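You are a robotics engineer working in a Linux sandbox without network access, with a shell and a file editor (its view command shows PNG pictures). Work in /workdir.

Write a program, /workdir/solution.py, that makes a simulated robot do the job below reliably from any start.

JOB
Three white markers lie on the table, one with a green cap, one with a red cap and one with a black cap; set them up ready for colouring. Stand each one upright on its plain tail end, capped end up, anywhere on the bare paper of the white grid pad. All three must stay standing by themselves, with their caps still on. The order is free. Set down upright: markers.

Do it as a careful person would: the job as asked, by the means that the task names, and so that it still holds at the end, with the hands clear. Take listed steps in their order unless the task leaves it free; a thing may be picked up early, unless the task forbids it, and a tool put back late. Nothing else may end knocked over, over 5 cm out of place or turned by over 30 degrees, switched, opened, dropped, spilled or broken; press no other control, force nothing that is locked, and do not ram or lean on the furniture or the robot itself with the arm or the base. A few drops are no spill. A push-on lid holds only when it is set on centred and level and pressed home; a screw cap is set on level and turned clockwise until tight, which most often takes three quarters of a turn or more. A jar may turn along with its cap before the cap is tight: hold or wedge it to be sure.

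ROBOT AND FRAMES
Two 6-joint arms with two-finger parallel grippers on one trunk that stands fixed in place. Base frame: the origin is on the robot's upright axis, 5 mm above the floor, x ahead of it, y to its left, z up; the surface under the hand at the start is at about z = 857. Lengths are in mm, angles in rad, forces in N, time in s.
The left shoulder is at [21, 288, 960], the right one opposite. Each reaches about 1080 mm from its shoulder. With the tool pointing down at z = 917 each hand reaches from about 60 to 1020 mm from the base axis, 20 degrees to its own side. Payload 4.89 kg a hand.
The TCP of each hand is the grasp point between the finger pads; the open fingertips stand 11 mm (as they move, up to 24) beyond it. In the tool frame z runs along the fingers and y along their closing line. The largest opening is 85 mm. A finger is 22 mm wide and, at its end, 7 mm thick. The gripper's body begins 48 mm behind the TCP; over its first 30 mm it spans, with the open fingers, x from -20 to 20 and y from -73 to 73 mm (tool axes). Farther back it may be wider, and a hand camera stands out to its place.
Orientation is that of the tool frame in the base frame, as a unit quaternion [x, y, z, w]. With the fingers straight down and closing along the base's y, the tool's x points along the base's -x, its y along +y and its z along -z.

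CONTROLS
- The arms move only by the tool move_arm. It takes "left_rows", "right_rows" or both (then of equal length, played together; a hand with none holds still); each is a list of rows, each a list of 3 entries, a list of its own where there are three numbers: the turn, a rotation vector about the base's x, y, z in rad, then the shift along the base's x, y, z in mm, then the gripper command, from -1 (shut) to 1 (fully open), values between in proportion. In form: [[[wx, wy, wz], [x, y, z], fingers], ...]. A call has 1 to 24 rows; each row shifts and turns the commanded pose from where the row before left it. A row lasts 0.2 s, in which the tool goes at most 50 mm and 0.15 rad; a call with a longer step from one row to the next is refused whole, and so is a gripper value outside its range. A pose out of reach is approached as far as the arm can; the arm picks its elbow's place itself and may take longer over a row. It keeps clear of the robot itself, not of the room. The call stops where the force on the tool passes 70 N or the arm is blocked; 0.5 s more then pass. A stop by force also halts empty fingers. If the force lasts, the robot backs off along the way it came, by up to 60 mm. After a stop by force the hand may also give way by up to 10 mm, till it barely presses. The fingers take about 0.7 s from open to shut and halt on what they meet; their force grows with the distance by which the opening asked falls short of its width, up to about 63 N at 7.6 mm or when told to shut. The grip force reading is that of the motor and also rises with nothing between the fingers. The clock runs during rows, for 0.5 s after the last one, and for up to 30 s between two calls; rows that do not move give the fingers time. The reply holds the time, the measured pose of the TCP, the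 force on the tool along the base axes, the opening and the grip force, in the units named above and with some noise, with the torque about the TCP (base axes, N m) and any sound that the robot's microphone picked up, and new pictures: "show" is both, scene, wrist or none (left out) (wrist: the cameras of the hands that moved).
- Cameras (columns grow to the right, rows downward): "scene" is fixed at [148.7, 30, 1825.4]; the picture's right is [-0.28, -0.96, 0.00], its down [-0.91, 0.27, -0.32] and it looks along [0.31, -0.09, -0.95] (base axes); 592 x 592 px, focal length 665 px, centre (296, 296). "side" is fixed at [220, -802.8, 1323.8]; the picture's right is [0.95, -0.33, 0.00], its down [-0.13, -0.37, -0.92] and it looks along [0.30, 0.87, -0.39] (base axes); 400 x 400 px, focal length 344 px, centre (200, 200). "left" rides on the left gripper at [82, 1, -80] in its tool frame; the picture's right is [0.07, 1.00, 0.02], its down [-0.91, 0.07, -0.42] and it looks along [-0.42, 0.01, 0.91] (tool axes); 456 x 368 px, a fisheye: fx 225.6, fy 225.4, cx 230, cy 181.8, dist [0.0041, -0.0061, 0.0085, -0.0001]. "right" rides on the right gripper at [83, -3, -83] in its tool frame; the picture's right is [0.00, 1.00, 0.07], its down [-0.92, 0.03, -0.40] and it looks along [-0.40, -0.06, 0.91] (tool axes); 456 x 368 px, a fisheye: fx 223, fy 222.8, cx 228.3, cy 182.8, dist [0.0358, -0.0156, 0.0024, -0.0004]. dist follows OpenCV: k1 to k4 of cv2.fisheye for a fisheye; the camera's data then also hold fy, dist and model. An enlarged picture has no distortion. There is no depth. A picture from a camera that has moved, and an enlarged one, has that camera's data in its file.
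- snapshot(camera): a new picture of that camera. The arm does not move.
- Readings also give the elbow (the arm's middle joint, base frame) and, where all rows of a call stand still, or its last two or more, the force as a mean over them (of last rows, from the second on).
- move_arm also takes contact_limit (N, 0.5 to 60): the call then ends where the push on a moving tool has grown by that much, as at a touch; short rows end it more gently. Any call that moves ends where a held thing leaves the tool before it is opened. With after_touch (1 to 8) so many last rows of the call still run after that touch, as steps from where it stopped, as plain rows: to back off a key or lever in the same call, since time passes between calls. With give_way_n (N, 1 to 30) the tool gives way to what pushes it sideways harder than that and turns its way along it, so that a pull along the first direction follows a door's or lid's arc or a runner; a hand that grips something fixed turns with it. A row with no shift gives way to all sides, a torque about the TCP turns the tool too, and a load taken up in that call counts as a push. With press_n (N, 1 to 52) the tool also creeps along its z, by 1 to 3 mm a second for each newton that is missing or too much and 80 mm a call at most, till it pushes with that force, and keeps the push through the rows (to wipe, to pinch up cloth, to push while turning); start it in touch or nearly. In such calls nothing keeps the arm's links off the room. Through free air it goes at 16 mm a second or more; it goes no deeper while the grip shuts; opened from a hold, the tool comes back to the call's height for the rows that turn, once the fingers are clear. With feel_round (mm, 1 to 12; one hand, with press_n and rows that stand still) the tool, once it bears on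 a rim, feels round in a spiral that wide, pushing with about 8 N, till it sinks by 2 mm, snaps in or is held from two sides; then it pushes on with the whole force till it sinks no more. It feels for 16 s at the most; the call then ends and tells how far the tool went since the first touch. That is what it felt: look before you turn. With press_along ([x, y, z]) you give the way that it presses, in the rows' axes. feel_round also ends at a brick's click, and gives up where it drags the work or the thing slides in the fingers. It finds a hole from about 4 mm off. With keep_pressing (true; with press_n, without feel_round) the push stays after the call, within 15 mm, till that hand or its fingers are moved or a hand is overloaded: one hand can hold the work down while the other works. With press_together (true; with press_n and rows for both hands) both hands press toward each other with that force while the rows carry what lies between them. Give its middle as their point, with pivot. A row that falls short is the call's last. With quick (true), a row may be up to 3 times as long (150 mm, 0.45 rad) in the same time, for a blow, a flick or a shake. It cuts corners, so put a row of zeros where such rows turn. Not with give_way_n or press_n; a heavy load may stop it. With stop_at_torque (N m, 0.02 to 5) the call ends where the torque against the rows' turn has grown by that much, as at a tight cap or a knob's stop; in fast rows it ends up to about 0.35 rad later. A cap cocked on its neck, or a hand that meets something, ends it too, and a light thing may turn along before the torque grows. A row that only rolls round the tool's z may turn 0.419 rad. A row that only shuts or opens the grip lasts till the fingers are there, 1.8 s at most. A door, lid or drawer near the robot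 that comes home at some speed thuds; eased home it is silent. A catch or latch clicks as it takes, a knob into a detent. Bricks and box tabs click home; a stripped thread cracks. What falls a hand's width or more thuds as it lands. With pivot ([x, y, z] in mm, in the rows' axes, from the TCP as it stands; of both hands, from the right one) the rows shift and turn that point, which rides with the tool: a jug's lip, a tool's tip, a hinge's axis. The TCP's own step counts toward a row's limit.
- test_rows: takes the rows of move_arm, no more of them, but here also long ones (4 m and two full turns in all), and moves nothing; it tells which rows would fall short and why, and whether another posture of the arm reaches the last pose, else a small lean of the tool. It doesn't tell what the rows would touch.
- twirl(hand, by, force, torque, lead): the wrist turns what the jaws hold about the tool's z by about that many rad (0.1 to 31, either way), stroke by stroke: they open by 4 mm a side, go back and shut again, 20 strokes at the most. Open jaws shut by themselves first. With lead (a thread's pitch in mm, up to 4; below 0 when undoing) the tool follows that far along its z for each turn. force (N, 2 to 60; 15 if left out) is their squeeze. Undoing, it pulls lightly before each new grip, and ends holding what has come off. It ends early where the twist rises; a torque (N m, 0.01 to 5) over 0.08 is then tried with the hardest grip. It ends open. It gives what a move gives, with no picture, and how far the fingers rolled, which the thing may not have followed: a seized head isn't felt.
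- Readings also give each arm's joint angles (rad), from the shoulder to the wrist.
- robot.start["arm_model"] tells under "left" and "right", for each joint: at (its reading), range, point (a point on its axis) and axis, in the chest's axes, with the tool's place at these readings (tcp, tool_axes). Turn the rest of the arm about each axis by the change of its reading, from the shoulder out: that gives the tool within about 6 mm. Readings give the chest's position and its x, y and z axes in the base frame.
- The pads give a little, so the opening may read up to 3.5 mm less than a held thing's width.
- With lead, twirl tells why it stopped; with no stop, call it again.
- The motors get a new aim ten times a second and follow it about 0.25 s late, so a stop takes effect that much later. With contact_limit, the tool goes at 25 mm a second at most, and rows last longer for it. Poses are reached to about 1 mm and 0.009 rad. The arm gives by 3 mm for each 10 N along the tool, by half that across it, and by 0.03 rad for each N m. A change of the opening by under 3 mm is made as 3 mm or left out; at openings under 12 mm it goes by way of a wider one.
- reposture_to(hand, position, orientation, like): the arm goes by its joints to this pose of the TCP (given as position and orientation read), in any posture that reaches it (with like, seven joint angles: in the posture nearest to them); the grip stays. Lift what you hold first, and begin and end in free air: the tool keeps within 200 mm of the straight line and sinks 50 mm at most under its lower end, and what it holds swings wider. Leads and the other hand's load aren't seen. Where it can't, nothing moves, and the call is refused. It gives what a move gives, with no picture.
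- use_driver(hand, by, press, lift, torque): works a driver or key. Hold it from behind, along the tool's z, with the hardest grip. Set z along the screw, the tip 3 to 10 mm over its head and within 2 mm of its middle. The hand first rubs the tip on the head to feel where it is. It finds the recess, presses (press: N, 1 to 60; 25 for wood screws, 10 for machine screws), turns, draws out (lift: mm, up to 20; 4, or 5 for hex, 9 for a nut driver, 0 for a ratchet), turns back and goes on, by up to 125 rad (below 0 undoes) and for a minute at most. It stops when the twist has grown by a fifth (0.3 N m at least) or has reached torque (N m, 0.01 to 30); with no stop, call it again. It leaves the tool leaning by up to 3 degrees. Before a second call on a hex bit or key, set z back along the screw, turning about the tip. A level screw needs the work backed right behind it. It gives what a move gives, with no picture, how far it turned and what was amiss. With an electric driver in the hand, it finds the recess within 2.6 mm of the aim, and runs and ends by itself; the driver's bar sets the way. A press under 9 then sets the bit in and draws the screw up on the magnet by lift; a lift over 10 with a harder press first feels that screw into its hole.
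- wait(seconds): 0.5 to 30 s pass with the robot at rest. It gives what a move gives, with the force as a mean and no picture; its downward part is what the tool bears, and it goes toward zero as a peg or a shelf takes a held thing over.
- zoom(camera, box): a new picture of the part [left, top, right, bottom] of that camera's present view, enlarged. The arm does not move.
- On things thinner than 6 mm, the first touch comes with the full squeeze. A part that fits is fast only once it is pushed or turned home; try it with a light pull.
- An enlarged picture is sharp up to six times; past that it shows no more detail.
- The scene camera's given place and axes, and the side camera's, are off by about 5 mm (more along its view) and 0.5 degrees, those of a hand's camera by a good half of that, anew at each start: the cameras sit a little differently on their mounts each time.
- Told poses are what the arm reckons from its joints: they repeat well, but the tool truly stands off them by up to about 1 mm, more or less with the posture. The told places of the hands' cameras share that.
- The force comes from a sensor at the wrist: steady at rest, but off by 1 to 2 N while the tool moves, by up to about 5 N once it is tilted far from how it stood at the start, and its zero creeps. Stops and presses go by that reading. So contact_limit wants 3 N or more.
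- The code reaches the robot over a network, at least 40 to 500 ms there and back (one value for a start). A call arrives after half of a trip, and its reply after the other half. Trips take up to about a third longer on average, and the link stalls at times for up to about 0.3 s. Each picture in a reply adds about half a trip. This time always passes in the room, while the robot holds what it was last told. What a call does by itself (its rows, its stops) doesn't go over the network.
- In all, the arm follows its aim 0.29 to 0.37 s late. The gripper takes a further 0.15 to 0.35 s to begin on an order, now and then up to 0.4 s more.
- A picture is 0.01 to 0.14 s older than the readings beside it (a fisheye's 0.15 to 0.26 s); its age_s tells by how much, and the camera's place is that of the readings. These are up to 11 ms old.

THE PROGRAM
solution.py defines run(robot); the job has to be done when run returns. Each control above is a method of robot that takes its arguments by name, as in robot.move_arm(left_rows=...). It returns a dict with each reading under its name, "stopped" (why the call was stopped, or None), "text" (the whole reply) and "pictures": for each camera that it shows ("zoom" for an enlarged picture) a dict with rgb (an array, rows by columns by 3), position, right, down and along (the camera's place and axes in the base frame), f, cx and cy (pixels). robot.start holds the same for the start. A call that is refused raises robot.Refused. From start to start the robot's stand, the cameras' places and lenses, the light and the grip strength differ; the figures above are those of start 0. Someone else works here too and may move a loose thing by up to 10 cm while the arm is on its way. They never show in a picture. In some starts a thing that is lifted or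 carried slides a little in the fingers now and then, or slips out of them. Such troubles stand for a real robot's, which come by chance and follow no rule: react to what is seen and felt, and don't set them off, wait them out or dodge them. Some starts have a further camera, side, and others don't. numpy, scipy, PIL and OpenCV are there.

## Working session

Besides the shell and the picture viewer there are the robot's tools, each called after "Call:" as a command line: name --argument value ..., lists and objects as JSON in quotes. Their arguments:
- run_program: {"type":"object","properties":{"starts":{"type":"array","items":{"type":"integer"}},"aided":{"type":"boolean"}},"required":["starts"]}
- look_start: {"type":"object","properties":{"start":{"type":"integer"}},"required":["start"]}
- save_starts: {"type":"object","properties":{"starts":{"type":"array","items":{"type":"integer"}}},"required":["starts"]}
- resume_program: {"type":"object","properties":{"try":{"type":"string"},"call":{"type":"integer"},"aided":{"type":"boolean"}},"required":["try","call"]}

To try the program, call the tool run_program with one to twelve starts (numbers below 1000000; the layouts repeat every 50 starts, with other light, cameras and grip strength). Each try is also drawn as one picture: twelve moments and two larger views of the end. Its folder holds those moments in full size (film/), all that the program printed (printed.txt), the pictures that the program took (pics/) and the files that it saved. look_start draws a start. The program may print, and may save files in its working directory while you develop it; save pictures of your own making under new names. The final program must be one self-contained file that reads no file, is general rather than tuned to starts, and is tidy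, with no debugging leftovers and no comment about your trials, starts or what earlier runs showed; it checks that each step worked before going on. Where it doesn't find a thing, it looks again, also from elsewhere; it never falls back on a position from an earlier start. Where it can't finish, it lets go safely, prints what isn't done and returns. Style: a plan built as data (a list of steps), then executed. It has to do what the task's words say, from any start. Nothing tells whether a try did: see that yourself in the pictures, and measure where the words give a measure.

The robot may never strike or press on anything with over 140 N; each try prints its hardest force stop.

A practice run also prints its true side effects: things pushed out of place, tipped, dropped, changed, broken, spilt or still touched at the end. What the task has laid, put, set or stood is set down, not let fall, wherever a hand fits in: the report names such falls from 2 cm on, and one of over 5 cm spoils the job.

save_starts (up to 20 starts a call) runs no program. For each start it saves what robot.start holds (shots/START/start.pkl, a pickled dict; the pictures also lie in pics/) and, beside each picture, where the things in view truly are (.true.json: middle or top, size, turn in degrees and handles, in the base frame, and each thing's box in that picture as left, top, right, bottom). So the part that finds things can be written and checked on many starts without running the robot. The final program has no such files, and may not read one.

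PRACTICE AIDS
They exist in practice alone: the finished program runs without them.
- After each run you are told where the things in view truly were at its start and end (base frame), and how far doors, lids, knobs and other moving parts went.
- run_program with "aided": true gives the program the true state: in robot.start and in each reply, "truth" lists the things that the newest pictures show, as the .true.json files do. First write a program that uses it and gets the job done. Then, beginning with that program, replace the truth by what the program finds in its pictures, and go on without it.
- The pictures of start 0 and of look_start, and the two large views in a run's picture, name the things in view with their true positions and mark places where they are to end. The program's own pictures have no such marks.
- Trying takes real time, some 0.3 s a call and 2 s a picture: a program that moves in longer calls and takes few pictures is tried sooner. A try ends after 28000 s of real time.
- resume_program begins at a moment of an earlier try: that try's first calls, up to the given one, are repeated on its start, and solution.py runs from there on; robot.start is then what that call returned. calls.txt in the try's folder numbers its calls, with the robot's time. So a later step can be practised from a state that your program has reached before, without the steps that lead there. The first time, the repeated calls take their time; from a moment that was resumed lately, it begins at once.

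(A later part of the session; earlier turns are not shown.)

```bash
cd /workdir && wc -l src/*.py && cat src/00_head.py src/10_geometry.py src/20_view.py
```

```text
   85 src/00_head.py
  128 src/10_geometry.py
   70 src/20_view.py
   67 src/25_desk.py
  125 src/30_markers.py
   93 src/40_arm.py
  168 src/50_plan.py
  243 src/60_job.py
  979 total
"""Stand the three markers on the grid pad, capped end up.

A marker is pinched with the hand leaning toward its tail, so that a quarter
turn about the closing line brings it upright with the hand still clear of the
table. Lengths are in mm, angles in rad, places in the base frame.
"""
from collections import Counter
from dataclasses import dataclass, field, replace

import cv2
import numpy as np
from scipy import ndimage
from scipy.spatial import ConvexHull
from scipy.spatial.distance import cdist
from scipy.spatial.transform import Rotation

UP = np.array([0.0, 0.0, 1.0])
COLOURS = ("green", "red", "black")

# The hand, in its tool frame.
PINCH = np.array([-6.0, 0.0, 20.0])
FINGER_CORNER = np.array([-11.0, 0.0, 23.0])
FULL_OPENING, PICK_OPENING, RELEASE_OPENING = 85.0, 36.0, 50.0
HAND_SPHERES = np.array([
    [0, 20, 10, 15], [0, -20, 10, 15], [0, 26, -18, 18], [0, -26, -18, 18],
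    [0, 42, -45, 24], [0, -42, -45, 24], [0, 42, -72, 24], [0, -42, -72, 24],
    [85, 0, -92, 23], [55, 0, -112, 16], [-48, 0, -112, 26],
    [0, 0, -85, 40], [0, 0, -125, 45], [0, 0, -165, 46], [0, 0, -205, 46], [0, 0, -255, 52]], float)
FINGER_SPHERES, UPPER_ARM_SPHERES = 4, 6
JUTTING_SPHERES, FOREARM_SPHERES = slice(4, 11), slice(18, 23)

# A marker: the nominal length of its white barrel, and the rest as shares of that length.
BARREL = 108.0
CAP_SHARE, WIDTH_SHARE, AXIS_SHARE, GRIP_SHARE = 0.283, 0.143, 0.063, 0.77

# Heights over the table.
PARK_HEIGHT, TRAVEL_HEIGHT, HOVER_HEIGHT, FEEL_HEIGHT = 280.0, 220.0, 100.0, 32.0
CARRY_HEIGHTS = (22.0, 175.0)
PAD_HEIGHT, FLAT_THINGS, TALL_THINGS = 6.0, 16.0, 115.0

# What the pictures have to show.
DESK_REACH, MARKER_REACH = 560.0, 400.0
FAINT_EDGE, BOLD_EDGE = 0.026, 0.06
LEAST_PAD_AREA, RULER_WIDTH, LEAST_CLEARANCE = 230.0 ** 2, 28.0, 32.0
LEAST_SCORE = {"green": 1.35, "red": 1.35, "black": 1.6}

PICK_LEANS = np.radians([20, 25, 30, 35, 40, 45])
BEST_LEAN = np.radians(30)
WITHDRAWAL = 70.0
TOLERATED_TILT = np.radians(2.5)
MOST_ATTEMPTS = 6

# Room to keep from each kind of obstacle: the least, the wanted, and how much it counts.
ROOM = {
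    "joints": (0.04, 0.3, 6), "table": (-8, 15, 6), "clutter": (-np.inf, 30, 1),
    "trunk": (-20, 40, 6), "other arm": (0, 70, 6), "standing": (6, 40, 10),
    "own arm": (22, 50, 8),
}
FORBIDDEN = 1000.0


class Setback(Exception):
    """A step did not have the result it should have."""


@dataclass
class Marker:
    colour: str
    tail: np.ndarray
    axis: np.ndarray
    barrel: float
    score: float = 0.0

    def at(self, share):
        """The point of the axis so many barrel lengths from the tail."""
        return self.tail + self.axis * self.barrel * share

    @property
    def top(self):
        return self.at(1 + CAP_SHARE)

    def is_near(self, other, distance):
        return np.linalg.norm([self.tail - other.tail, self.top - other.top], axis=1).max() < distance


# ---------------------------------------------------------------- geometry

def unit(v):
    v = np.asarray(v, float)
    return v / np.maximum(np.linalg.norm(v, axis=-1, keepdims=True), 1e-9)


def dot(a, b):
    return np.sum(a * b, axis=-1)


def heading(yaw):
    yaw = np.asarray(yaw, float)
    return np.stack([np.cos(yaw), np.sin(yaw), np.zeros_like(yaw)], -1)


def azimuth(v):
    return np.arctan2(v[..., 1], v[..., 0])


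def turn_between(first, second):
    """Rotation vector, in base axes, that takes one tool frame into another."""
    return Rotation.from_matrix(second @ np.swapaxes(first, -1, -2)).as_rotvec()


def gap_to_segment(points, a, b):
    share = np.clip(dot(points - a, b - a) / max(dot(b - a, b - a), 1e-9), 0, 1)
    return np.linalg.norm(points - a - share[..., None] * (b - a), axis=-1)


def depth_inside(corners, points):
    """How far points lie inside the convex outline round these corners, seen from above; below 0 outside."""
    sides = ConvexHull(corners[:, :2]).equations
    return -(points[..., :2] @ sides[:, :2].T + sides[:, 2]).max(axis=-1)


def tool_frames(poses):
    """TCP positions and tool axes of poses [x, y, z, yaw, lean].

    x, y, z place the pinch point. The closing line is level, the camera's side
    faces the azimuth yaw, and lean swings the fingertips toward that side.
    """
    poses = np.asarray(poses, float)
    side, lean = heading(poses[..., 3]), poses[..., 4:5]
    x = side * np.cos(lean) + UP * np.sin(lean)
    z = side * np.sin(lean) - UP * np.cos(lean)
    axes = np.stack([x, np.cross(z, x), z], -1)
    return poses[..., :3] - axes @ PINCH, axes


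def pose_of(tcp, axes):
    side = unit(np.cross(UP, axes[:, 1]))
    return np.array([*(tcp + axes @ PINCH), azimuth(side), np.arctan2(axes[:, 2] @ side, -axes[2, 2])])


def shifted(pose, offset):
    moved = np.array(pose, float)
    moved[..., :3] += offset
    return moved


def route(corners, stride=35.0, turn=0.12):
    """Closely spaced poses on the way through the given ones, without the first."""
    legs = []
    for a, b in zip(corners, corners[1:]):
        steps = max(np.linalg.norm(b[:3] - a[:3]) / stride, np.linalg.norm(b[3:] - a[3:]) / turn)
        legs.append(np.linspace(a, b, int(steps) + 2)[1:])
    return np.concatenate(legs)


class Linkage:
    """One arm's kinematics, elbow up, and the spheres that enclose its links."""

    def __init__(self, start, side):
        model = start["arm_model"][side]
        chest, axes = np.array(start["chest position"]), np.array(start["chest axes"])
        point = chest + np.array(model["point"]) @ axes
        hinge, roll = np.array(model["axis"])[[1, 6]] @ axes
        tcp = chest + np.array(model["tcp"]) @ axes
        self.base = point[0]
        self.offset = (point - self.base) @ hinge
        self.upper = np.linalg.norm(np.cross(point[3] - point[1], hinge))
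        self.fore = np.linalg.norm(np.cross(point[4] - point[3], hinge))
        self.neck = np.linalg.norm(np.cross(tcp - point[5], roll))
        self.hand = abs((tcp - point[5]) @ roll)
        self.bend_limit = model["range"][3][1]
        self.roll_limit = model["range"][6][1]

    def bearing(self, tcp, axes):
        """Azimuth of the plane in which the arm folds."""
        out = tcp - self.hand * axes[..., 2] - self.base
        radius = np.hypot(out[..., 0], out[..., 1])
        return azimuth(out) - np.arcsin(np.clip(self.offset[6] / radius, -1, 1))

    def unwound(self, poses):
        """The same poses with each yaw in the one turn that the wrist can roll through."""
        poses = np.array(poses, float)
        bearing = self.bearing(*tool_frames(poses))
        poses[..., 3] = bearing + (poses[..., 3] - bearing) % (2 * np.pi)
        return poses

    def posture(self, poses):
        """For n poses: sphere centres, their radii and the least spare joint travel."""
        tcp, axes = tool_frames(poses)
        radial = heading(self.bearing(tcp, axes))
        hinge = np.cross(UP, radial)
        wrist = tcp - self.hand * axes[..., 2]
        neck = unit(np.cross(axes[..., 2], hinge))
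        reach = wrist - self.neck * neck - self.base
        out, high = dot(reach, radial), reach[:, 2]
        cosine = (out ** 2 + high ** 2 - self.upper ** 2 - self.fore ** 2) / (2 * self.upper * self.fore)
        bend = np.arccos(np.clip(cosine, -1, 1))
        lift = np.arctan2(out, high) - np.arctan2(self.fore * np.sin(bend), self.upper + self.fore * np.cos(bend))
        roll = np.arccos(np.clip(-dot(axes[..., 0], neck), -1, 1))
        spare = np.min([bend - 0.3, self.bend_limit - bend, self.roll_limit - roll,
                        dot(wrist - self.base, radial) / 100 - 1], axis=0)

        elbow = self.base + self.upper * (radial * np.sin(lift)[:, None] + UP * np.cos(lift)[:, None])
        cuff = self.base + radial * out[:, None] + UP * high[:, None]
        balls = [(tcp + axes @ ball[:3], ball[3]) for ball in HAND_SPHERES]
        balls += [(cuff + hinge * self.offset[6] + neck * step, 50) for step in (-20, 45)]
        balls += [(cuff + hinge * self.offset[6] * share, 52) for share in (-0.1, 0.5)]
        balls += [(cuff + (elbow - cuff) * share + hinge * self.offset[3], 50) for share in np.linspace(0.15, 1, 6)]
        balls += [(elbow + (self.base - elbow) * share + hinge * self.offset[1], 70)
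                  for share in np.linspace(0, 1, UPPER_ARM_SPHERES)]
        return np.stack([ball[0] for ball in balls], 1), np.array([ball[1] for ball in balls]), spare


# ---------------------------------------------------------------- pictures

class View:
    """A picture together with its camera. A tone is the logarithm of a colour."""

    def __init__(self, picture):
        self.tone = np.log(np.asarray(picture["rgb"], np.float32) + 8)
        self.clear = np.ones(self.tone.shape[:2], np.uint8)
        self.eye = np.array(picture["position"], float)
        self.axes = np.array([picture["right"], picture["down"], picture["along"]], float)
        self.focal = np.array([picture["f"], picture.get("fy", picture["f"])], float)
        self.centre = np.array([picture["cx"], picture["cy"]], float)
        self.fisheye = picture.get("model") == "fisheye"
        self.dist = np.append(picture.get("dist", []), np.zeros(5))

    def project(self, points):
        """Pixels of base-frame points; those far off the camera's axis are put outside the picture."""
        ray = (np.asarray(points, float) - self.eye) @ self.axes.T
        flat = ray[..., :2] / np.maximum(ray[..., 2:], 1e-3)
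        radius = np.maximum(np.hypot(flat[..., :1], flat[..., 1:]), 1e-9)
        angle = np.arctan(radius)
        if self.fisheye:
            flat = flat / radius * angle * np.polyval([*self.dist[3::-1], 1], angle ** 2)
        else:
            flat = flat * np.polyval([*self.dist[[4, 1, 0]], 1], np.minimum(radius, 1) ** 2)
        return np.where(angle < 1.0, flat * self.focal + self.centre, -1e3)

    def sample(self, points):
        """Tones at a 2-d array of base-frame points, and which of them the picture shows."""
        pixels = np.float32(self.project(points) - 0.5)
        return (cv2.remap(self.tone, pixels, None, cv2.INTER_LINEAR, borderMode=cv2.BORDER_REPLICATE),
                cv2.remap(self.clear, pixels, None, cv2.INTER_NEAREST) > 0)

    def ignore_spheres(self, centres, radii):
        sizes = radii * self.focal[0] / np.maximum((centres - self.eye) @ self.axes[2], radii)
        for (column, row), size in zip(self.project(centres), sizes):
            cv2.circle(self.clear, (int(column), int(row)), int(size), 0, -1)

    def ignore_fingers(self):
        self.clear[int(self.centre[1]):] = 0
        return self


def grid(centre, along, across, reach, step):
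    """Points of a plane: rows step along one direction, columns along the other."""
    rows, columns = (np.arange(-int(half / step), int(half / step) + 1) * step for half in reach)
    return centre + rows[:, None, None] * along + columns[:, None] * across


def level_grid(centre, height, reach, step):
    return grid(np.append(centre[:2], height), heading(0), heading(np.pi / 2), (reach, reach), step)


def blur(image, sigma):
    return cv2.GaussianBlur(image, (0, 0), sigma)


def greyed(tone):
    return cv2.transform(tone, np.full((1, 3), 1 / 3, np.float32))


def apart(tone, other):
    return np.sqrt(greyed((tone - other) ** 2))


def soft(contrast, half=0.2):
    """A contrast squeezed into -1..1, so that no single feature outweighs the others."""
    return contrast / (np.abs(contrast) + half)
```

```bash
cd /workdir && cat src/25_desk.py src/30_markers.py
```

```text
# ---------------------------------------------------------------- seeing the desk

def detail(view, points):
    """The fine pattern that a view shows on a plane, evened in strength; 0 where it is not seen."""
    tone, seen = view.sample(points)
    pattern = blur(greyed(tone), 1.0) - blur(greyed(tone), 3.0)
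    return pattern / np.sqrt(blur(pattern ** 2, 4.0) + 1e-3) * ndimage.binary_erosion(seen, iterations=3)


def find_table(first, second):
    """The height of the level plane on which two views from one hand camera agree best."""
    def agreement(height, step):
        points = level_grid(first.eye, height, first.eye[2] - height, step * (first.eye[2] - height))
        a, b = detail(first, points), detail(second, points)
        return np.sum(a * b) / (np.sum((a ** 2 + b ** 2)[a * b != 0]) + 100)

    rough = max(first.eye[2] - np.geomspace(150, 700, 80), key=lambda height: agreement(height, 0.02))
    return max(rough + np.arange(-12, 13), key=lambda height: agreement(height, 0.01))


def find_offset(view, hand_views, centre, height):
    """The level shift of a fixed camera that makes it agree with the hand cameras about the table."""
    step, border = 3.0, 13
    points = level_grid(centre, height, DESK_REACH, step)
    close = sum(detail(hand_view, points) for hand_view in hand_views)[border:-border, border:-border]
    match = cv2.matchTemplate(detail(view, points), close, cv2.TM_CCORR)
    shift = border - np.array(np.unravel_index(match.argmax(), match.shape))
    return step * np.append(shift, 0) * (np.abs(shift).max() < border)


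def find_paper(view, centre, height):
    """The corners of the pad's outline and spots [x, y, z, clearance] on its bare paper, or None.

    The pad is the wide, pale area with blank stretches that lies on the olive mat.
    """
    step = 2.0
    points = level_grid(centre, height, DESK_REACH, step)
    tone, seen = view.sample(points)
    edges = blur(np.hypot(*np.gradient(blur(greyed(tone), 1.5))), 2.0)
    tone = blur(tone, 1.2)

    def away_from(mask):
        return step * ndimage.distance_transform_edt(~mask)

    blanks, count = ndimage.label(away_from((edges > FAINT_EDGE) | ~seen) > 25)
    best_share, pad = 0.45, np.zeros_like(seen)
    for blank in (blanks == label for label in range(1, count + 1)):
        red, green, blue = np.moveaxis(tone - np.median(tone[blank], axis=0), -1, 0)
        olive = green - blue > 0.2
        pale = seen & ~olive & (green > -0.7) & (blue - red < 0.35)
        parts = ndimage.label(cv2.morphologyEx(np.uint8(pale), cv2.MORPH_OPEN, np.ones((13, 13))))[0]
        area = ndimage.binary_fill_holes(np.isin(parts, parts[blank & (parts > 0)]))
        rim = seen & (np.abs(away_from(area) - 5) < 2)
        share = np.sum(rim & olive & (blue < -0.35)) / (rim.sum() + 200)
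        if share > best_share and area.sum() * step ** 2 > LEAST_PAD_AREA:
            best_share, pad = share, area

    margin = away_from(~pad)
    edges[margin < RULER_WIDTH] = 0
    clearance = np.min([margin, away_from(edges > FAINT_EDGE) - 5, away_from(edges > BOLD_EDGE) - 20], axis=0)
    spots = np.dstack([points, clearance])[::8, ::8].reshape(-1, 4)
    spots = spots[spots[:, 3] > LEAST_CLEARANCE]
    if len(spots) == 0:
        return None
    return points[pad][ConvexHull(points[pad][:, :2]).vertices], spots


# ---------------------------------------------------------------- seeing the markers

def cap_likeness(tint):
    """How much a tone, taken relative to white, is like each of the caps; 1 at the most."""
    red, green, blue = np.moveaxis(tint, -1, 0)
    greenness, redness = (green - np.maximum(red, blue)) / 0.25, (red - green) / 0.6
    blackness = np.minimum(-np.maximum(red, green) / 0.6, 2 - 2.5 * np.maximum(greenness, redness))
    return np.clip([greenness, redness, blackness], 0, 1)


def marker_scores(tone, pixels_per_mm):
    """For each colour, how well each pixel does as the middle of a barrel whose cap points down the picture.

    Places and sizes are given along and across a marker of nominal size.
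    """
    def means(image, size, *places):
        length, width = (2 * int(side * pixels_per_mm / 2) + 1 for side in size)
        box = cv2.blur(image, (width, length))
        return [np.roll(box, np.round(np.multiply(place, -pixels_per_mm)).astype(int), (0, 1)) for place in places]

    grey = greyed(tone)
    stations = (-41, -20, 1, 22, 43)
    unprinted = cv2.morphologyEx(grey, cv2.MORPH_CLOSE, np.ones((1, 2 * int(4.5 * pixels_per_mm) + 1)))
    barrel = means(unprinted, (20, 13), *[(station, 0) for station in stations])
    lefts, rights = (means(grey, (20, 3), *[(station, side) for station in stations]) for side in (-9, 9))
    ridge = np.mean(soft(barrel - np.maximum(lefts, rights)), axis=0)

    past_tail, tail, shoulder, past_shoulder = means(grey, (4, 9), (-56, 0), (-52, 0), (52, 0), (56, 0))
    no_label, label = means(grey, (12, 5), (-32, 0), (32, 0))
    heel, neck, foot, crown, past_cap = means(tone, (9, 7), (-46, 0), (48, 0), (61, 0), (77, 0), (91, 0))
    outline = soft(apart(crown, past_cap)) / 3
    for part, station in ((foot, 61), (crown, 77)):
        left, right = means(tone, (10, 3), (station, -9), (station, 9))
        outline += soft(np.minimum(apart(part, left), apart(part, right))) / 3

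    grain = np.abs(np.gradient(blur(grey, 1.5 * pixels_per_mm), axis=0)) * pixels_per_mm
    rough = means(grain, (66, 12), (-14, 0))[0] + 0.5 * means(grain, (18, 8), (69, 0))[0]

    shape = (1.5 * ridge + outline + 0.4 * soft(tail - past_tail) + 0.5 * soft(shoulder - past_shoulder, 0.6)
             + 0.3 * soft(no_label - label) - 15 * rough)
    cap = (foot + crown) / 2
    return shape * np.minimum(cap_likeness(cap - neck), cap_likeness(cap - np.maximum(neck, heel)))


def matches(view, centre, reach, step, yaws, barrels):
    """Likely markers that lie level, with one of these directions and sizes; the best comes first."""
    found = []
    for yaw in yaws:
        axis = heading(yaw)
        points = grid(centre, axis, np.cross(UP, axis), (reach + 110, reach + 16), step)
        tone, seen = view.sample(points)
        valid = cv2.erode(np.uint8(seen), np.ones((int(130 / step), 1)))
        valid[np.linalg.norm(points - centre, axis=-1) > reach] = 0
        for barrel in barrels:
            for colour, scores in zip(COLOURS, marker_scores(tone, barrel / BARREL / step) * valid):
                peaks = (scores > LEAST_SCORE[colour] / 2) & (scores == cv2.dilate(scores, np.ones((31, 31))))
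                found += [Marker(colour, middle - axis * barrel / 2, axis, barrel, score)
                          for middle, score in zip(points[peaks], scores[peaks])]
    return sorted(found, key=lambda marker: -marker.score)


def refined(view, guess):
    for reach, turns, sizes in ((9, [-4, -2, 0, 2, 4], [0.92, 1, 1.08]), (3, [-1, 0, 1], [0.97, 1, 1.03])):
        near = matches(view, guess.at(0.5), reach, 0.7,
                       azimuth(guess.axis) + np.radians(turns), np.multiply(sizes, guess.barrel))
        guess = next((marker for marker in near if marker.colour == guess.colour), replace(guess, score=0))
    return guess


def find_lying(view, colours, centre, reach, standing=()):
    """The markers of these colours that lie level within reach of the centre, at its height."""
    def explained(guess, others):
        sight = unit(guess.at(0.7) - view.eye)
        return any(gap_to_segment(sight, unit(other.tail - view.eye), unit(other.top - view.eye))
                   < 8 / np.linalg.norm(other.tail - view.eye) for other in others)

    rough = matches(view, centre, reach, 2.0, np.radians(np.arange(0, 360, 5)), [BARREL])
    markers = {}
    for colour in COLOURS:
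        guesses = []
        for guess in rough:
            if guess.colour == colour and len(guesses) < 4:
                repeated = any(guess.is_near(other, 20) for other in guesses)
                if not repeated and not explained(guess, [*markers.values(), *standing]):
                    guesses.append(guess)
        best = max((refined(view, guess) for guess in guesses), key=lambda marker: marker.score, default=None)
        if best and best.score > LEAST_SCORE[colour]:
            markers[colour] = best
    return {colour: marker for colour, marker in markers.items() if colour in colours}


def seen_standing(view, marker):
    """Whether the cap shows where it is when the marker stands."""
    cap = marker.at(1 + CAP_SHARE / 2)
    across = unit(np.cross(cap - view.eye, UP))
    tone, seen = view.sample(grid(cap, unit(np.cross(across, cap - view.eye)), across, (7, 20), 1.0))
    white = np.percentile(view.sample(grid(marker.at(0.5), UP, across, (45, 14), 1.0))[0], 75, axis=(0, 1))
    tone = blur(tone, 1.5)
    middle, left, right = tone[:, 11:-11], tone[:, :-22], tone[:, 22:]
    likeness = cap_likeness(middle - white)[COLOURS.index(marker.colour)]
    return seen.all() and np.max(likeness * soft(np.minimum(apart(middle, left), apart(middle, right)))) > 0.5


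def held_axis(view, marker, closing_line, opening):
    """The true direction of a held marker, from how the two edges of its barrel converge in the picture."""
    step, half = 0.1, 0.28 * marker.barrel
    upper = marker.at(0.59)
    light = np.exp(2.2 * view.sample(grid(upper - half * marker.axis, -marker.axis, closing_line, (half, 15), step))[0])
    light = cv2.GaussianBlur(light, (0, 0), sigmaX=1, sigmaY=8)[::5]
    level = cv2.GaussianBlur(light, (0, 0), sigmaX=20, sigmaY=0.5)
    edges = soft(apart(np.gradient(light, axis=1) / level, 0), 0.4)

    slopes = np.linspace(-0.12, 0.12, 481)
    lines = np.array([cv2.warpAffine(edges, np.float32([[1, 5 * slope, 0], [0, 1, 0]]), edges.shape[::-1],
                                     flags=cv2.INTER_CUBIC | cv2.WARP_INVERSE_MAP).mean(axis=0) for slope in slopes])
    strength, slopes = lines.max(axis=0), slopes[lines.argmax(axis=0)]
    offsets = (np.arange(len(strength)) - len(strength) // 2) * step
    width, centre = offsets - offsets[:, None], (offsets + offsets[:, None]) / 2
    plausible = (np.abs(width / opening - 1.02) < 0.1) & (np.abs(centre) < 4)
    pair = np.unravel_index(np.argmax(strength * strength[:, None] * plausible), plausible.shape)
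    axis = unit(np.cross(*[np.cross(upper + offsets[edge] * closing_line - view.eye,
                                    slopes[edge] * closing_line - marker.axis) for edge in pair]))
    return axis * np.sign(axis @ marker.axis)
```

```bash
cd /workdir && cat src/40_arm.py src/50_plan.py
```

```text
# ---------------------------------------------------------------- moving

class Arm:
    """Moves one arm and keeps track of the pose it was last told to take."""

    def __init__(self, robot, side):
        self.robot, self.side = robot, side
        self.linkage = Linkage(robot.start, side)
        self.reply = robot.start
        self.tcp, self.axes = self.measured()
        self.opening = min(self.reading("opening"), FULL_OPENING)
        self.camera = View(robot.start["pictures"][side])
        self.camera.eye, self.camera.axes = (self.camera.eye - self.tcp) @ self.axes, self.camera.axes @ self.axes

    def reading(self, name):
        return self.reply[f"{self.side}_{name}"]

    def measured(self):
        return np.array(self.reading("position")), Rotation.from_quat(self.reading("orientation")).as_matrix()

    @property
    def pose(self):
        return self.linkage.unwound(pose_of(self.tcp, self.axes))

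    @property
    def holding(self):
        return self.opening == 0 and self.reading("opening") > 6

    def rows(self, tcps, frames, stride=45.0, turn=0.14):
        fingers = 2 * self.opening / FULL_OPENING - 1
        rows, tcp, axes = [], self.tcp, self.axes
        for next_tcp, next_axes in zip(tcps, frames):
            swing, shift = turn_between(axes, next_axes), next_tcp - tcp
            count = int(max(np.linalg.norm(swing) / turn, np.linalg.norm(shift) / stride)) + 1
            rows += [[(swing / count).tolist(), (shift / count).tolist(), fingers]] * count
            tcp, axes = next_tcp, next_axes
        return rows

    def track(self, tcps, frames, stride=45.0, **options):
        """Go through these tool frames; returns why the arm stopped early, or None."""
        rows = self.rows(tcps, frames, stride)
        for first in range(0, len(rows), 24):
            self.reply = self.robot.move_arm(**{f"{self.side}_rows": rows[first:first + 24]}, **options)
            if self.reply["stopped"]:
                break
        tcp, axes = self.measured()
        turned = np.linalg.norm(turn_between(axes, frames[-1])) < 0.025
        arrived = turned and np.linalg.norm(tcp - tcps[-1]) < 4
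        stopped = self.reply["stopped"] or (None if arrived else "the arm fell short")
        self.tcp = tcp if stopped else tcps[-1]
        self.axes = frames[-1] if turned else axes
        return stopped

    def move(self, tcps, frames, stride=45.0):
        stopped = self.track(tcps, frames, stride)
        if stopped:
            raise Setback(stopped)

    def follow(self, corners, stride=45.0):
        self.move(*tool_frames(route([self.pose, *corners])), stride)

    def shift(self, offset):
        self.move([self.tcp + offset], [self.axes])

    def lower_to_touch(self, depth):
        self.track([self.tcp - depth * UP], [self.axes], stride=1.3, contact_limit=3.5)
        if not self.reply["stopped"]:
            raise Setback("nothing was felt below the hand")

    def set_fingers(self, opening):
        self.opening = float(opening)
        self.track([self.tcp] * 2, [self.axes] * 2)

    def can_follow(self, corners):
        rows = self.rows(*tool_frames(route([self.pose, *corners], 400.0, 0.7)), 1e4, 10.0)
        try:
            reply = self.robot.test_rows(**{f"{self.side}_rows": rows[:24]})
        except self.robot.Refused:
            return False
        return "would fall short" not in reply["text"]

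    def view(self):
        return View(self.robot.snapshot(camera=self.side)["pictures"][self.side])

    def close_up(self, marker, shares, margin):
        """An enlarged view of this stretch of a marker."""
        points = [marker.at(share) + side * self.axes[:, 1] for share in shares for side in (-margin, margin)]
        pixels = self.camera.project((points - self.tcp) @ self.axes)
        pixels = np.clip(pixels, 0, self.camera.clear.shape[::-1]).astype(int)
        box = [*pixels.min(axis=0).tolist(), *pixels.max(axis=0).tolist()]
        return View(self.robot.zoom(camera=self.side, box=box)["pictures"]["zoom"])


# ---------------------------------------------------------------- planning

@dataclass
class Desk:
    """What is known about the workplace."""
    table: float = None
    pad: np.ndarray = None
    spots: np.ndarray = None
    lying: dict = field(default_factory=dict)
    standing: dict = field(default_factory=dict)

    @property
    def open_area(self):
        """Corners of the part that is taken to be free of tall things: the pad, the markers and the way there."""
        ring = 55 * heading(np.arange(8) * np.pi / 4)
        corners = np.vstack([self.pad, *(end + ring for marker in self.lying.values()
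                                         for end in (marker.tail, marker.top))])
        return np.vstack([corners, corners * [0, 1, 1]])


@dataclass
class Transfer:
    """How one marker gets from where it lies to where it is to stand."""
    arm: Arm
    marker: Marker
    lean: float
    spot: np.ndarray
    yaw: float
    carry: float = CARRY_HEIGHTS[0]

    @property
    def grip(self):
        return grip_pose(self.arm, self.marker, self.lean)

    @property
    def place(self):
        return place_poses(self.arm, self.marker, self.lean, self.spot[None], [self.yaw])[0]

    def way_in(self, desk):
        return overhead_way(self.arm, shifted(self.grip, HOVER_HEIGHT * UP), desk)

    def way_over(self, desk):
        """Up, upright and across to above the spot, with the tail kept low.

        The way climbs before the pad's edge, so that a marker that has slid down
        onto the table is lifted over the edge and does not catch on it.
        """
        grip, above = shifted(self.grip, self.carry * UP), shifted(self.place, FEEL_HEIGHT * UP)
        line = np.linspace(grip[:2], above[:2], 30)
        upright = [*line[np.argmax(depth_inside(desk.pad, line) > -30)], grip[2], *above[3:]]
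        turn = np.linspace(grip, upright, 4)
        turn[:, 2] += (GRIP_SHARE - AXIS_SHARE) * self.marker.barrel * np.sin(np.linspace(0, np.pi / 2, 4))
        across = np.array([turn[-1], above])
        across[:, 2] = across[:, 2].max()
        return [*turn, *across, above]

    def whole_way(self, desk):
        back = withdrawn(self.place)
        return [*self.way_in(desk), self.grip, *self.way_over(desk), self.place, back, raised(back, desk)]

    def swept(self, desk):
        """Points through which the carried marker passes."""
        poses = route(self.way_over(desk))
        tailward = tool_frames(poses)[1] @ [np.cos(self.lean), 0, np.sin(self.lean)]
        reaches = self.marker.barrel * (GRIP_SHARE - np.linspace(0, 1 + CAP_SHARE, 8))
        return poses[:, :3] + reaches[:, None, None] * tailward


def grip_pose(arm, marker, lean):
    return arm.linkage.unwound([*marker.at(GRIP_SHARE), azimuth(-marker.axis), lean])


def place_poses(arm, marker, lean, spots, yaws):
    pinch = spots[:, :3] + GRIP_SHARE * marker.barrel * UP
    return arm.linkage.unwound([[*point, yaw, lean - np.pi / 2] for point in pinch for yaw in yaws])


def withdrawn(poses):
    return shifted(poses, -WITHDRAWAL * tool_frames(poses)[1][..., 2])


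def raised(pose, desk):
    return shifted(pose, max(desk.table + TRAVEL_HEIGHT - pose[2], 0) * UP)


def overhead_way(arm, goal, desk):
    return [raised(arm.pose, desk), raised(goal, desk), goal]


def shortfall(have, want):
    return np.maximum(1 - have / want, 0) ** 2


def room_to_standing(points, desk):
    gaps = [gap_to_segment(points, marker.tail, marker.top) - 8 for marker in desk.standing.values()]
    return np.min([*gaps, np.full(points.shape[:-1], 1e3)], axis=0)


def clearances(arm, poses, desk, arms):
    """For each kind of obstacle, how much room the arm has at each pose."""
    centres, radii, spare = arm.linkage.posture(poses)
    centres, radii = centres[:, :-UPPER_ARM_SPHERES], radii[:-UPPER_ARM_SPHERES]
    height, from_base = centres[..., 2] - desk.table, centres - arm.linkage.base
    other = next(other for other in arms if other is not arm)
    their_centres, their_radii, _ = other.linkage.posture(other.pose[None])

    def off_block(beside, above):
        return np.hypot(np.maximum(beside, 0), np.maximum(above, 0)) + np.minimum(np.maximum(beside, above), 0)

    gaps = {
        "table": np.where(np.arange(len(radii)) < FINGER_SPHERES, 1e3, height - FLAT_THINGS),
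        "clutter": off_block(depth_inside(desk.open_area, centres), height - TALL_THINGS),
        "trunk": off_block(from_base[..., 0] - 100, from_base[..., 2] + 160),
        "other arm": (cdist(centres.reshape(-1, 3), their_centres[0]) - their_radii).min(1).reshape(height.shape),
        "standing": room_to_standing(centres, desk),
    }
    apart = np.linalg.norm(centres[:, JUTTING_SPHERES, None] - centres[:, None, FOREARM_SPHERES], axis=-1)
    own = (apart - radii[JUTTING_SPHERES, None] - radii[FOREARM_SPHERES]).min(axis=(1, 2))
    return {"joints": spare, "own arm": own, **{kind: (gap - radii).min(axis=1) for kind, gap in gaps.items()}}


def risk(rooms):
    """How badly these clearances fall short; 0 where there is plenty of room."""
    total = 0.0
    for kind, room in rooms.items():
        least, wanted, weight = ROOM[kind]
        total = total + weight * shortfall(room, wanted) + FORBIDDEN * (room < least)
    return total


def choose_transfer(marker, desk, arms):
    """The safest arm, lean, spot and hand direction with which the whole way can be driven."""
    yaws = np.radians(np.arange(0, 360, 15))
    spots = desk.spots
    spot_cost = 8 * shortfall(spots[:, 3], 55) + np.linalg.norm(spots[:, :3] - marker.at(0.5), axis=1) / 80
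    for other in desk.standing.values():
        spot_cost += 8 * shortfall(np.linalg.norm(spots[:, :3] - other.tail, axis=1), 170)
    for other in desk.lying.values():
        if other.colour != marker.colour:
            spot_cost += 20 * shortfall(gap_to_segment(spots[:, :3], other.tail, other.top), 120)
    best = np.argsort(spot_cost)[:30]
    spots, spot_cost = spots[best], spot_cost[best]

    options = []
    for arm in arms:
        for lean in PICK_LEANS:
            grip = grip_pose(arm, marker, lean)
            places = place_poses(arm, marker, lean, spots, yaws)
            effort = (np.repeat(spot_cost, len(yaws)) + 0.15 * np.abs(places[:, 3] - grip[3])
                      + ((lean - BEST_LEAN) / 0.25) ** 2)
            cost = effort + sum(risk(clearances(arm, poses, desk, arms)) for poses in (grip[None], places))
            for turn, yaw in enumerate(yaws):
                spot = np.argmin(cost[turn::len(yaws)])
                options.append((cost[spot * len(yaws) + turn], Transfer(arm, marker, lean, spots[spot, :3], yaw)))

    ranked = []
    for cost, low in sorted(options, key=lambda option: option[0])[:60]:
        for carry in CARRY_HEIGHTS:
            transfer = replace(low, carry=carry)
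            on_way = risk(clearances(transfer.arm, route(transfer.whole_way(desk)), desk, arms)).max()
            on_way += risk({"standing": room_to_standing(transfer.swept(desk), desk).min() - 8})
            ranked.append((cost + on_way + carry / 50, transfer))
    for cost, transfer in sorted(ranked, key=lambda option: option[0])[:60]:
        if cost < FORBIDDEN and transfer.arm.can_follow(transfer.whole_way(desk)):
            return transfer
    raise Setback("there is no safe way to stand it up")
```

```bash
cd /workdir && cat src/60_job.py; cat dev/build.sh dev/trace.py dev/logwrap.py dev/data.py dev/truth.py
```

```text
# ---------------------------------------------------------------- the steps

class Job:
    """The steps of the job. Each one checks its result and raises a Setback if that is amiss."""

    def __init__(self, robot):
        self.robot = robot
        self.arms = [Arm(robot, "left"), Arm(robot, "right")]
        self.middle = np.mean([arm.tcp for arm in self.arms], axis=0)
        self.desk = Desk()
        self.scene_offset = np.zeros(3)
        self.transfer = None
        self.unseen = set(COLOURS)
        self.attempts = Counter()

    def execute(self, plan):
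        for step, *arguments in plan:
            try:
                getattr(self, step)(*arguments)
            except (Setback, self.robot.Refused) as trouble:
                raise Setback(f"{step.replace('_', ' ')}: {trouble}") from trouble

    def scene_view(self):
        view = View(self.robot.snapshot(camera="scene")["pictures"]["scene"])
        view.eye += self.scene_offset
        for arm in self.arms:
            centres, radii, _ = arm.linkage.posture(arm.pose[None])
            view.ignore_spheres(centres[0], radii)
        return view

    def high_pose(self, arm, x, y):
        return arm.linkage.unwound([x, y, self.desk.table + PARK_HEIGHT, np.pi, 0])

    def views(self):
        """The scene camera's view and then, for as long as more are wanted, the hands' from above the desk."""
        yield self.scene_view()
        for forward in (50, -150):
            for arm, sideways in zip(self.arms, (110, -110)):
                lookout = self.high_pose(arm, self.middle[0] + forward, self.middle[1] + sideways)
                if arm.can_follow([lookout]):
                    arm.follow([lookout])
                    view = arm.view()
                    self.park()
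                    yield view

    def measure_table(self):
        """Each hand takes two pictures from different places; both have to find the same height."""
        before = [arm.view().ignore_fingers() for arm in self.arms]
        for offset in ([-80, 0, 30], [100, 0, 0], [-60, 60, 20]):
            for arm in self.arms:
                arm.shift(offset)
            after = [arm.view().ignore_fingers() for arm in self.arms]
            heights = [find_table(*pair) for pair in zip(before, after)]
            if np.ptp(heights) < 20:
                self.desk.table = np.mean(heights)
                self.scene_offset = find_offset(self.scene_view(), before + after, self.middle, self.desk.table)
                return
            before = after
        raise Setback("the hand cameras disagree")

    def park(self):
        for arm in self.arms:
            goal = self.high_pose(arm, arm.linkage.base[0] + 400, arm.linkage.base[1])
            if np.linalg.norm(goal - arm.pose) > 1:
                arm.opening = PICK_OPENING
                arm.follow(overhead_way(arm, goal, self.desk))

    def survey(self):
        """Find the bare paper and account for every marker, standing or lying."""
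        desk, paper = self.desk, None
        desk.lying, self.unseen = {}, set(COLOURS)
        for view in self.views():
            paper = paper or find_paper(view, self.middle, desk.table + PAD_HEIGHT)
            desk.pad, desk.spots = paper or (desk.pad, desk.spots)
            self.unseen -= {colour for colour, marker in desk.standing.items() if seen_standing(view, marker)}
            if self.unseen:
                centre = np.append(self.middle[:2], desk.table + AXIS_SHARE * BARREL)
                desk.lying.update(find_lying(view, self.unseen, centre, MARKER_REACH, desk.standing.values()))
                desk.standing = {colour: marker for colour, marker in desk.standing.items() if colour not in desk.lying}
                self.unseen -= set(desk.lying)
            if paper and not self.unseen:
                break
        if desk.pad is None:
            raise Setback("the grid pad was not found")

    def look_closely(self):
        """Where the hand camera now sees the marker that it is reaching for."""
        arm, marker = self.transfer.arm, self.transfer.marker
        found = find_lying(arm.close_up(marker, (-0.3, 1.55), 40), [marker.colour], marker.at(0.5), 30)
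        if not found:
            raise Setback(f"the {marker.colour} marker is not where it was seen")
        return found[marker.colour]

    def reach_for(self, colour):
        self.attempts[colour] += 1
        if colour not in self.desk.lying:
            raise Setback(f"the {colour} marker was not found")
        for _ in range(3):
            self.park()
            self.transfer = transfer = choose_transfer(self.desk.lying[colour], self.desk, self.arms)
            transfer.arm.follow(transfer.way_in(self.desk))
            self.desk.lying[colour] = seen = self.look_closely()
            if seen.is_near(transfer.marker, 25):
                transfer.marker = seen
                return
        raise Setback(f"the {colour} marker does not stay where it is seen")

    def pick_up(self):
        """Feel for the surface with the open fingers astride the marker, then pinch it."""
        transfer, arm, marker = self.transfer, self.transfer.arm, self.transfer.marker
        arm.follow([shifted(transfer.grip, FEEL_HEIGHT * UP)])
        if np.linalg.norm(self.look_closely().at(GRIP_SHARE) - marker.at(GRIP_SHARE)) > 8:
            raise Setback(f"the {marker.colour} marker has moved")
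        arm.lower_to_touch(FEEL_HEIGHT + 20)
        arm.shift(2 * UP)
        arm.set_fingers(0)
        if not 0.7 < arm.reading("opening") / (WIDTH_SHARE * marker.barrel) < 1.2:
            raise Setback(f"the fingers did not close on the {marker.colour} marker")

        rise = (arm.pose - transfer.grip)[2]
        transfer.marker = replace(marker, tail=marker.tail + rise * UP)
        if depth_inside(self.desk.pad, arm.pose) < -20 and abs(rise) < 10:
            self.desk.table += rise
            transfer.spot = transfer.spot + rise * UP

    def check_hold(self):
        if not self.transfer.arm.holding:
            raise Setback("the marker slipped out")

    def carry(self):
        way = self.transfer.way_over(self.desk)
        self.transfer.arm.follow(way[:-3])
        self.transfer.arm.follow(way[-3:], stride=25)
        self.check_hold()

    def straighten(self):
        """If the held marker leans, lift it a little and turn it upright; returns whether it leaned."""
        arm, barrel = self.transfer.arm, self.transfer.marker.barrel
        pinch = arm.pose[:3]
        held = replace(self.transfer.marker, tail=pinch - GRIP_SHARE * barrel * UP, axis=UP)
        axis = held_axis(arm.close_up(held, (-0.03, 0.63), 18), held, arm.axes[:, 1], arm.reading("opening"))
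        tilt = np.arccos(min(axis[2], 1))
        if tilt < TOLERATED_TILT:
            return False
        axes = Rotation.from_rotvec(unit(np.cross(axis, UP)) * tilt).as_matrix() @ arm.axes
        tcp = pinch + (5 + 1.2 * barrel * (1 - axis[2])) * UP - axes @ PINCH
        pose = arm.linkage.unwound(pose_of(tcp, axes))
        if risk(clearances(arm, pose[None], self.desk, self.arms))[0] > FORBIDDEN:
            raise Setback("the marker has turned too far in the fingers")
        arm.move([tcp], [axes])
        return True

    def set_down(self):
        """Lower the marker until it touches the paper and is seen to be upright there."""
        arm, level = self.transfer.arm, self.transfer.place[2]
        self.straighten()
        for _ in range(4):
            arm.lower_to_touch(arm.pose[2] - level + 15)
            if arm.pose[2] > level + 6:
                arm.lower_to_touch(arm.pose[2] - level + 15)
            self.check_hold()
            if not self.straighten():
                return
        raise Setback("the marker does not come upright")

    def let_go(self):
        arm = self.transfer.arm
        stood = self.note_as_standing()
        arm.set_fingers(arm.reading("opening") + 7)
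        arm.set_fingers(RELEASE_OPENING)
        arm.follow([withdrawn(arm.pose)], stride=20)
        self.transfer = None
        if not seen_standing(arm.view(), stood):
            raise Setback(f"the {stood.colour} marker is not seen standing")

    def note_as_standing(self):
        """Expect the marker on the paper under the fingers; each survey checks that anew."""
        marker = self.transfer.marker
        tail = np.append(self.transfer.arm.pose[:2], self.transfer.spot[2])
        self.desk.standing[marker.colour] = replace(marker, tail=tail, axis=UP)
        return self.desk.standing[marker.colour]

    def free_hand(self):
        """After a setback: lay a marker that is still held back where it came from, open and draw back."""
        if not self.transfer:
            return
        transfer, arm = self.transfer, self.transfer.arm
        if arm.holding and arm.pose[2] > transfer.grip[2] + 15:
            way = route(transfer.way_over(self.desk))
            reached = np.argmin(np.linalg.norm(way - arm.pose, axis=1))
            try:
                arm.follow(shifted(way[reached::-1], 10 * UP))
            finally:
                arm.track([arm.tcp - (arm.pose[2] - self.desk.table) * UP], [arm.axes], stride=2, contact_limit=4)
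                arm.set_fingers(PICK_OPENING)
        elif np.linalg.norm(arm.pose[:2] - transfer.spot[:2]) < 10:
            self.note_as_standing()
        arm.set_fingers(PICK_OPENING)
        arm.follow([withdrawn(arm.pose)], stride=20)
        self.transfer = None

    def report(self):
        desk, undone = self.desk, []
        for colour in COLOURS:
            if colour in self.unseen:
                undone.append(f"the {colour} marker could not be seen")
            elif colour not in desk.standing:
                undone.append(f"the {colour} marker is not standing")
            elif depth_inside(desk.pad, desk.standing[colour].tail) < 8:
                undone.append(f"the {colour} marker stands off the pad")
        print("Not done: " + "; ".join(undone) if undone else "All three markers stand on the pad.")


# ---------------------------------------------------------------- the plan

PREPARATION = [("measure_table",), ("park",), ("survey",)]
RECOVERY = [("free_hand",), ("park",), ("survey",)]


def build_plan(job):
    """The steps for the markers that still lie, the one nearest to the pad's middle first."""
    middle = (job.desk.pad.min(axis=0) + job.desk.pad.max(axis=0)) / 2
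    plan = []
    for marker in sorted(job.desk.lying.values(), key=lambda marker: np.linalg.norm(marker.at(0.64) - middle)):
        if job.attempts[marker.colour] < MOST_ATTEMPTS:
            plan += [("reach_for", marker.colour), ("pick_up",), ("carry",), ("set_down",), ("let_go",),
                     ("park",), ("survey",)]
    return plan


def run(robot):
    job = Job(robot)
    try:
        job.execute(PREPARATION)
        while plan := build_plan(job):
            try:
                job.execute(plan)
            except Setback as setback:
                print(f"Setback in {setback}")
                job.execute(RECOVERY)
    except Setback as setback:
        print(f"Stopped in {setback}")
    job.report()
cd /workdir; cat src/*.py > dev/core.py; cat src/*.py dev/trace.py "$@" dev/logwrap.py > solution.py; python -c "import ast;ast.parse(open('solution.py').read())"


# ---- dev tracing
def _trace(name,fmt):
    f=globals()[name]
    def g(*a,**k):
        r=f(*a,**k); print('   ',name,fmt(a,r)); return r
    globals()[name]=g
def _m(m): return f"{m.colour[0]}{np.round(m.at(.64)).astype(int).tolist()} a{np.degrees(azimuth(m.axis)):.0f} L{m.barrel:.0f} s{m.score:.2f}"
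def _describe(tr,d,arms):
    m=tr.marker; cl={k:v.min() for k,v in clearances(tr.arm,route(tr.whole_way(d)),d,arms).items()}
    return f"{m.colour} {'far ' if m.axis[0]>0 else 'near'} {tr.arm.side[0]} l{np.degrees(tr.lean):.0f} dir{(np.degrees(tr.yaw))-180:4.0f} s{np.round(tr.spot)} T{d.table:.0f} {'HI ' if tr.carry>50 else ''}"+' '.join(f'{k[:2]}{v:.2g}' for k,v in cl.items() if v<ROOM[k][1]*.7)
_trace('find_table',lambda a,r:round(r,1))
_trace('find_offset',lambda a,r:r)
_trace('find_paper',lambda a,r:r and len(r[1]))
_trace('find_lying',lambda a,r:' | '.join(map(_m,r.values())))
_trace('seen_standing',lambda a,r:(a[1].colour,bool(r)))
_trace('held_axis',lambda a,r:f"tilt {np.degrees(np.arccos(r[2])):.1f} open {a[3]}")
_trace('choose_transfer',lambda a,r:_describe(r,a[1],a[2]))


# ---- dev logging
import pickle as _pickle, time as _time
class _Proxy:
    def __init__(s, r): s._r=r; s.start=r.start; s.Refused=r.Refused; s.log=[('start',{},r.start)]; s.truth={}; s._t(r.start)
    def _t(s,r):
        for t in r.get('truth',[]) or []: s.truth[t['name']]=t
    def __getattr__(s,n):
        f=getattr(s._r,n)
        def g(**k):
            import sys
            fr=sys._getframe(1); st=[]
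            while fr and len(st)<7: st.append(fr.f_code.co_name); fr=fr.f_back
            r=f(**k); s.log.append((n,{**k,'_stack':st},r)); s._t(r); return r
        return g
_run=run
import builtins as _b
_out=open('out.txt','w')
def print(*a): _b.print(*a,file=_out,flush=True)
def run(robot):
    p=_Proxy(robot); t=_time.process_time()
    try: _run(p)
    finally:
        _pickle.dump(p.log,open('log.pkl','wb')); print('cpu',round(_time.process_time()-t,1))
import pickle,glob,copy,numpy as np
def pictures(pattern):
    """yields (run, call, name, kwargs, picture, truth, last reply with readings)"""
    for d in sorted(glob.glob('/workdir/'+pattern),key=lambda d:(d.split('_start')[0],int(d.split('_start')[1]))):
        log=pickle.load(open(d+'/log.pkl','rb')); T={}; last=log[0][2]
        for k,(n,kw,r) in enumerate(log):
            for t in r.get('truth') or []: T[t['name']]=t
            if 'left_position' in r: last=r
            for cam,p in (r.get('pictures') or {}).items():
                yield d.split('/')[-1],k,cam,kw,p,dict(T),last
def tile(ims,cols,path='/workdir/dev/m.png',labels=None):
    import cv2
    H=max(i.shape[0] for i in ims);W=max(i.shape[1] for i in ims); rows=-(-len(ims)//cols)
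    M=np.zeros((rows*H,cols*W,3),np.uint8)
    for k,im in enumerate(ims):
        im=np.clip(im,0,255).astype(np.uint8)
        if im.ndim==2: im=np.dstack([im]*3)
        im=np.ascontiguousarray(im)
        if labels: cv2.putText(im,str(labels[k]),(3,13),0,0.42,(255,255,0),1)
        M[k//cols*H:k//cols*H+im.shape[0],k%cols*W:k%cols*W+im.shape[1]]=im
    cv2.imwrite(path,M[...,::-1])
import json,glob,pickle
def truth(i):
    T={}
    for f in sorted(glob.glob(f'/workdir/shots/{i}/pics/*.true.json')):
        for t in json.load(open(f))['things']: T[t['name']]=t
    return T
def start(i): return pickle.load(open(f'/workdir/shots/{i}/start.pkl','rb'))
```

```bash
cd /workdir && python - <<'E'
import re
p='src/60_job.py'; s=open(p).read()
s=s.replace("""            desk.pad, desk.spots = paper or (desk.pad, desk.spots)
""","""            if paper:
                desk.pad, desk.spots = paper
                self.middle = np.array([desk.pad[:, 0].min(), *desk.pad_middle[1:]])
""")
s=s.replace("for forward in (50, -150):","for forward in (-30, 170):")
s=s.replace("""    middle = (job.desk.pad.min(axis=0) + job.desk.pad.max(axis=0)) / 2
    plan = []
""","""    middle, plan = job.desk.pad_middle, []
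""")
open(p,'w').write(s)
p='src/50_plan.py'; s=open(p).read()
s=s.replace("""    @property
    def open_area(self):""","""    @property
    def pad_middle(self):
        return (self.pad.min(axis=0) + self.pad.max(axis=0)) / 2

    @property
    def open_area(self):""")
open(p,'w').write(s)
E
sh dev/build.sh; ls runs | tail -3
```

```text
006_start21
006_start22
006_start24
```

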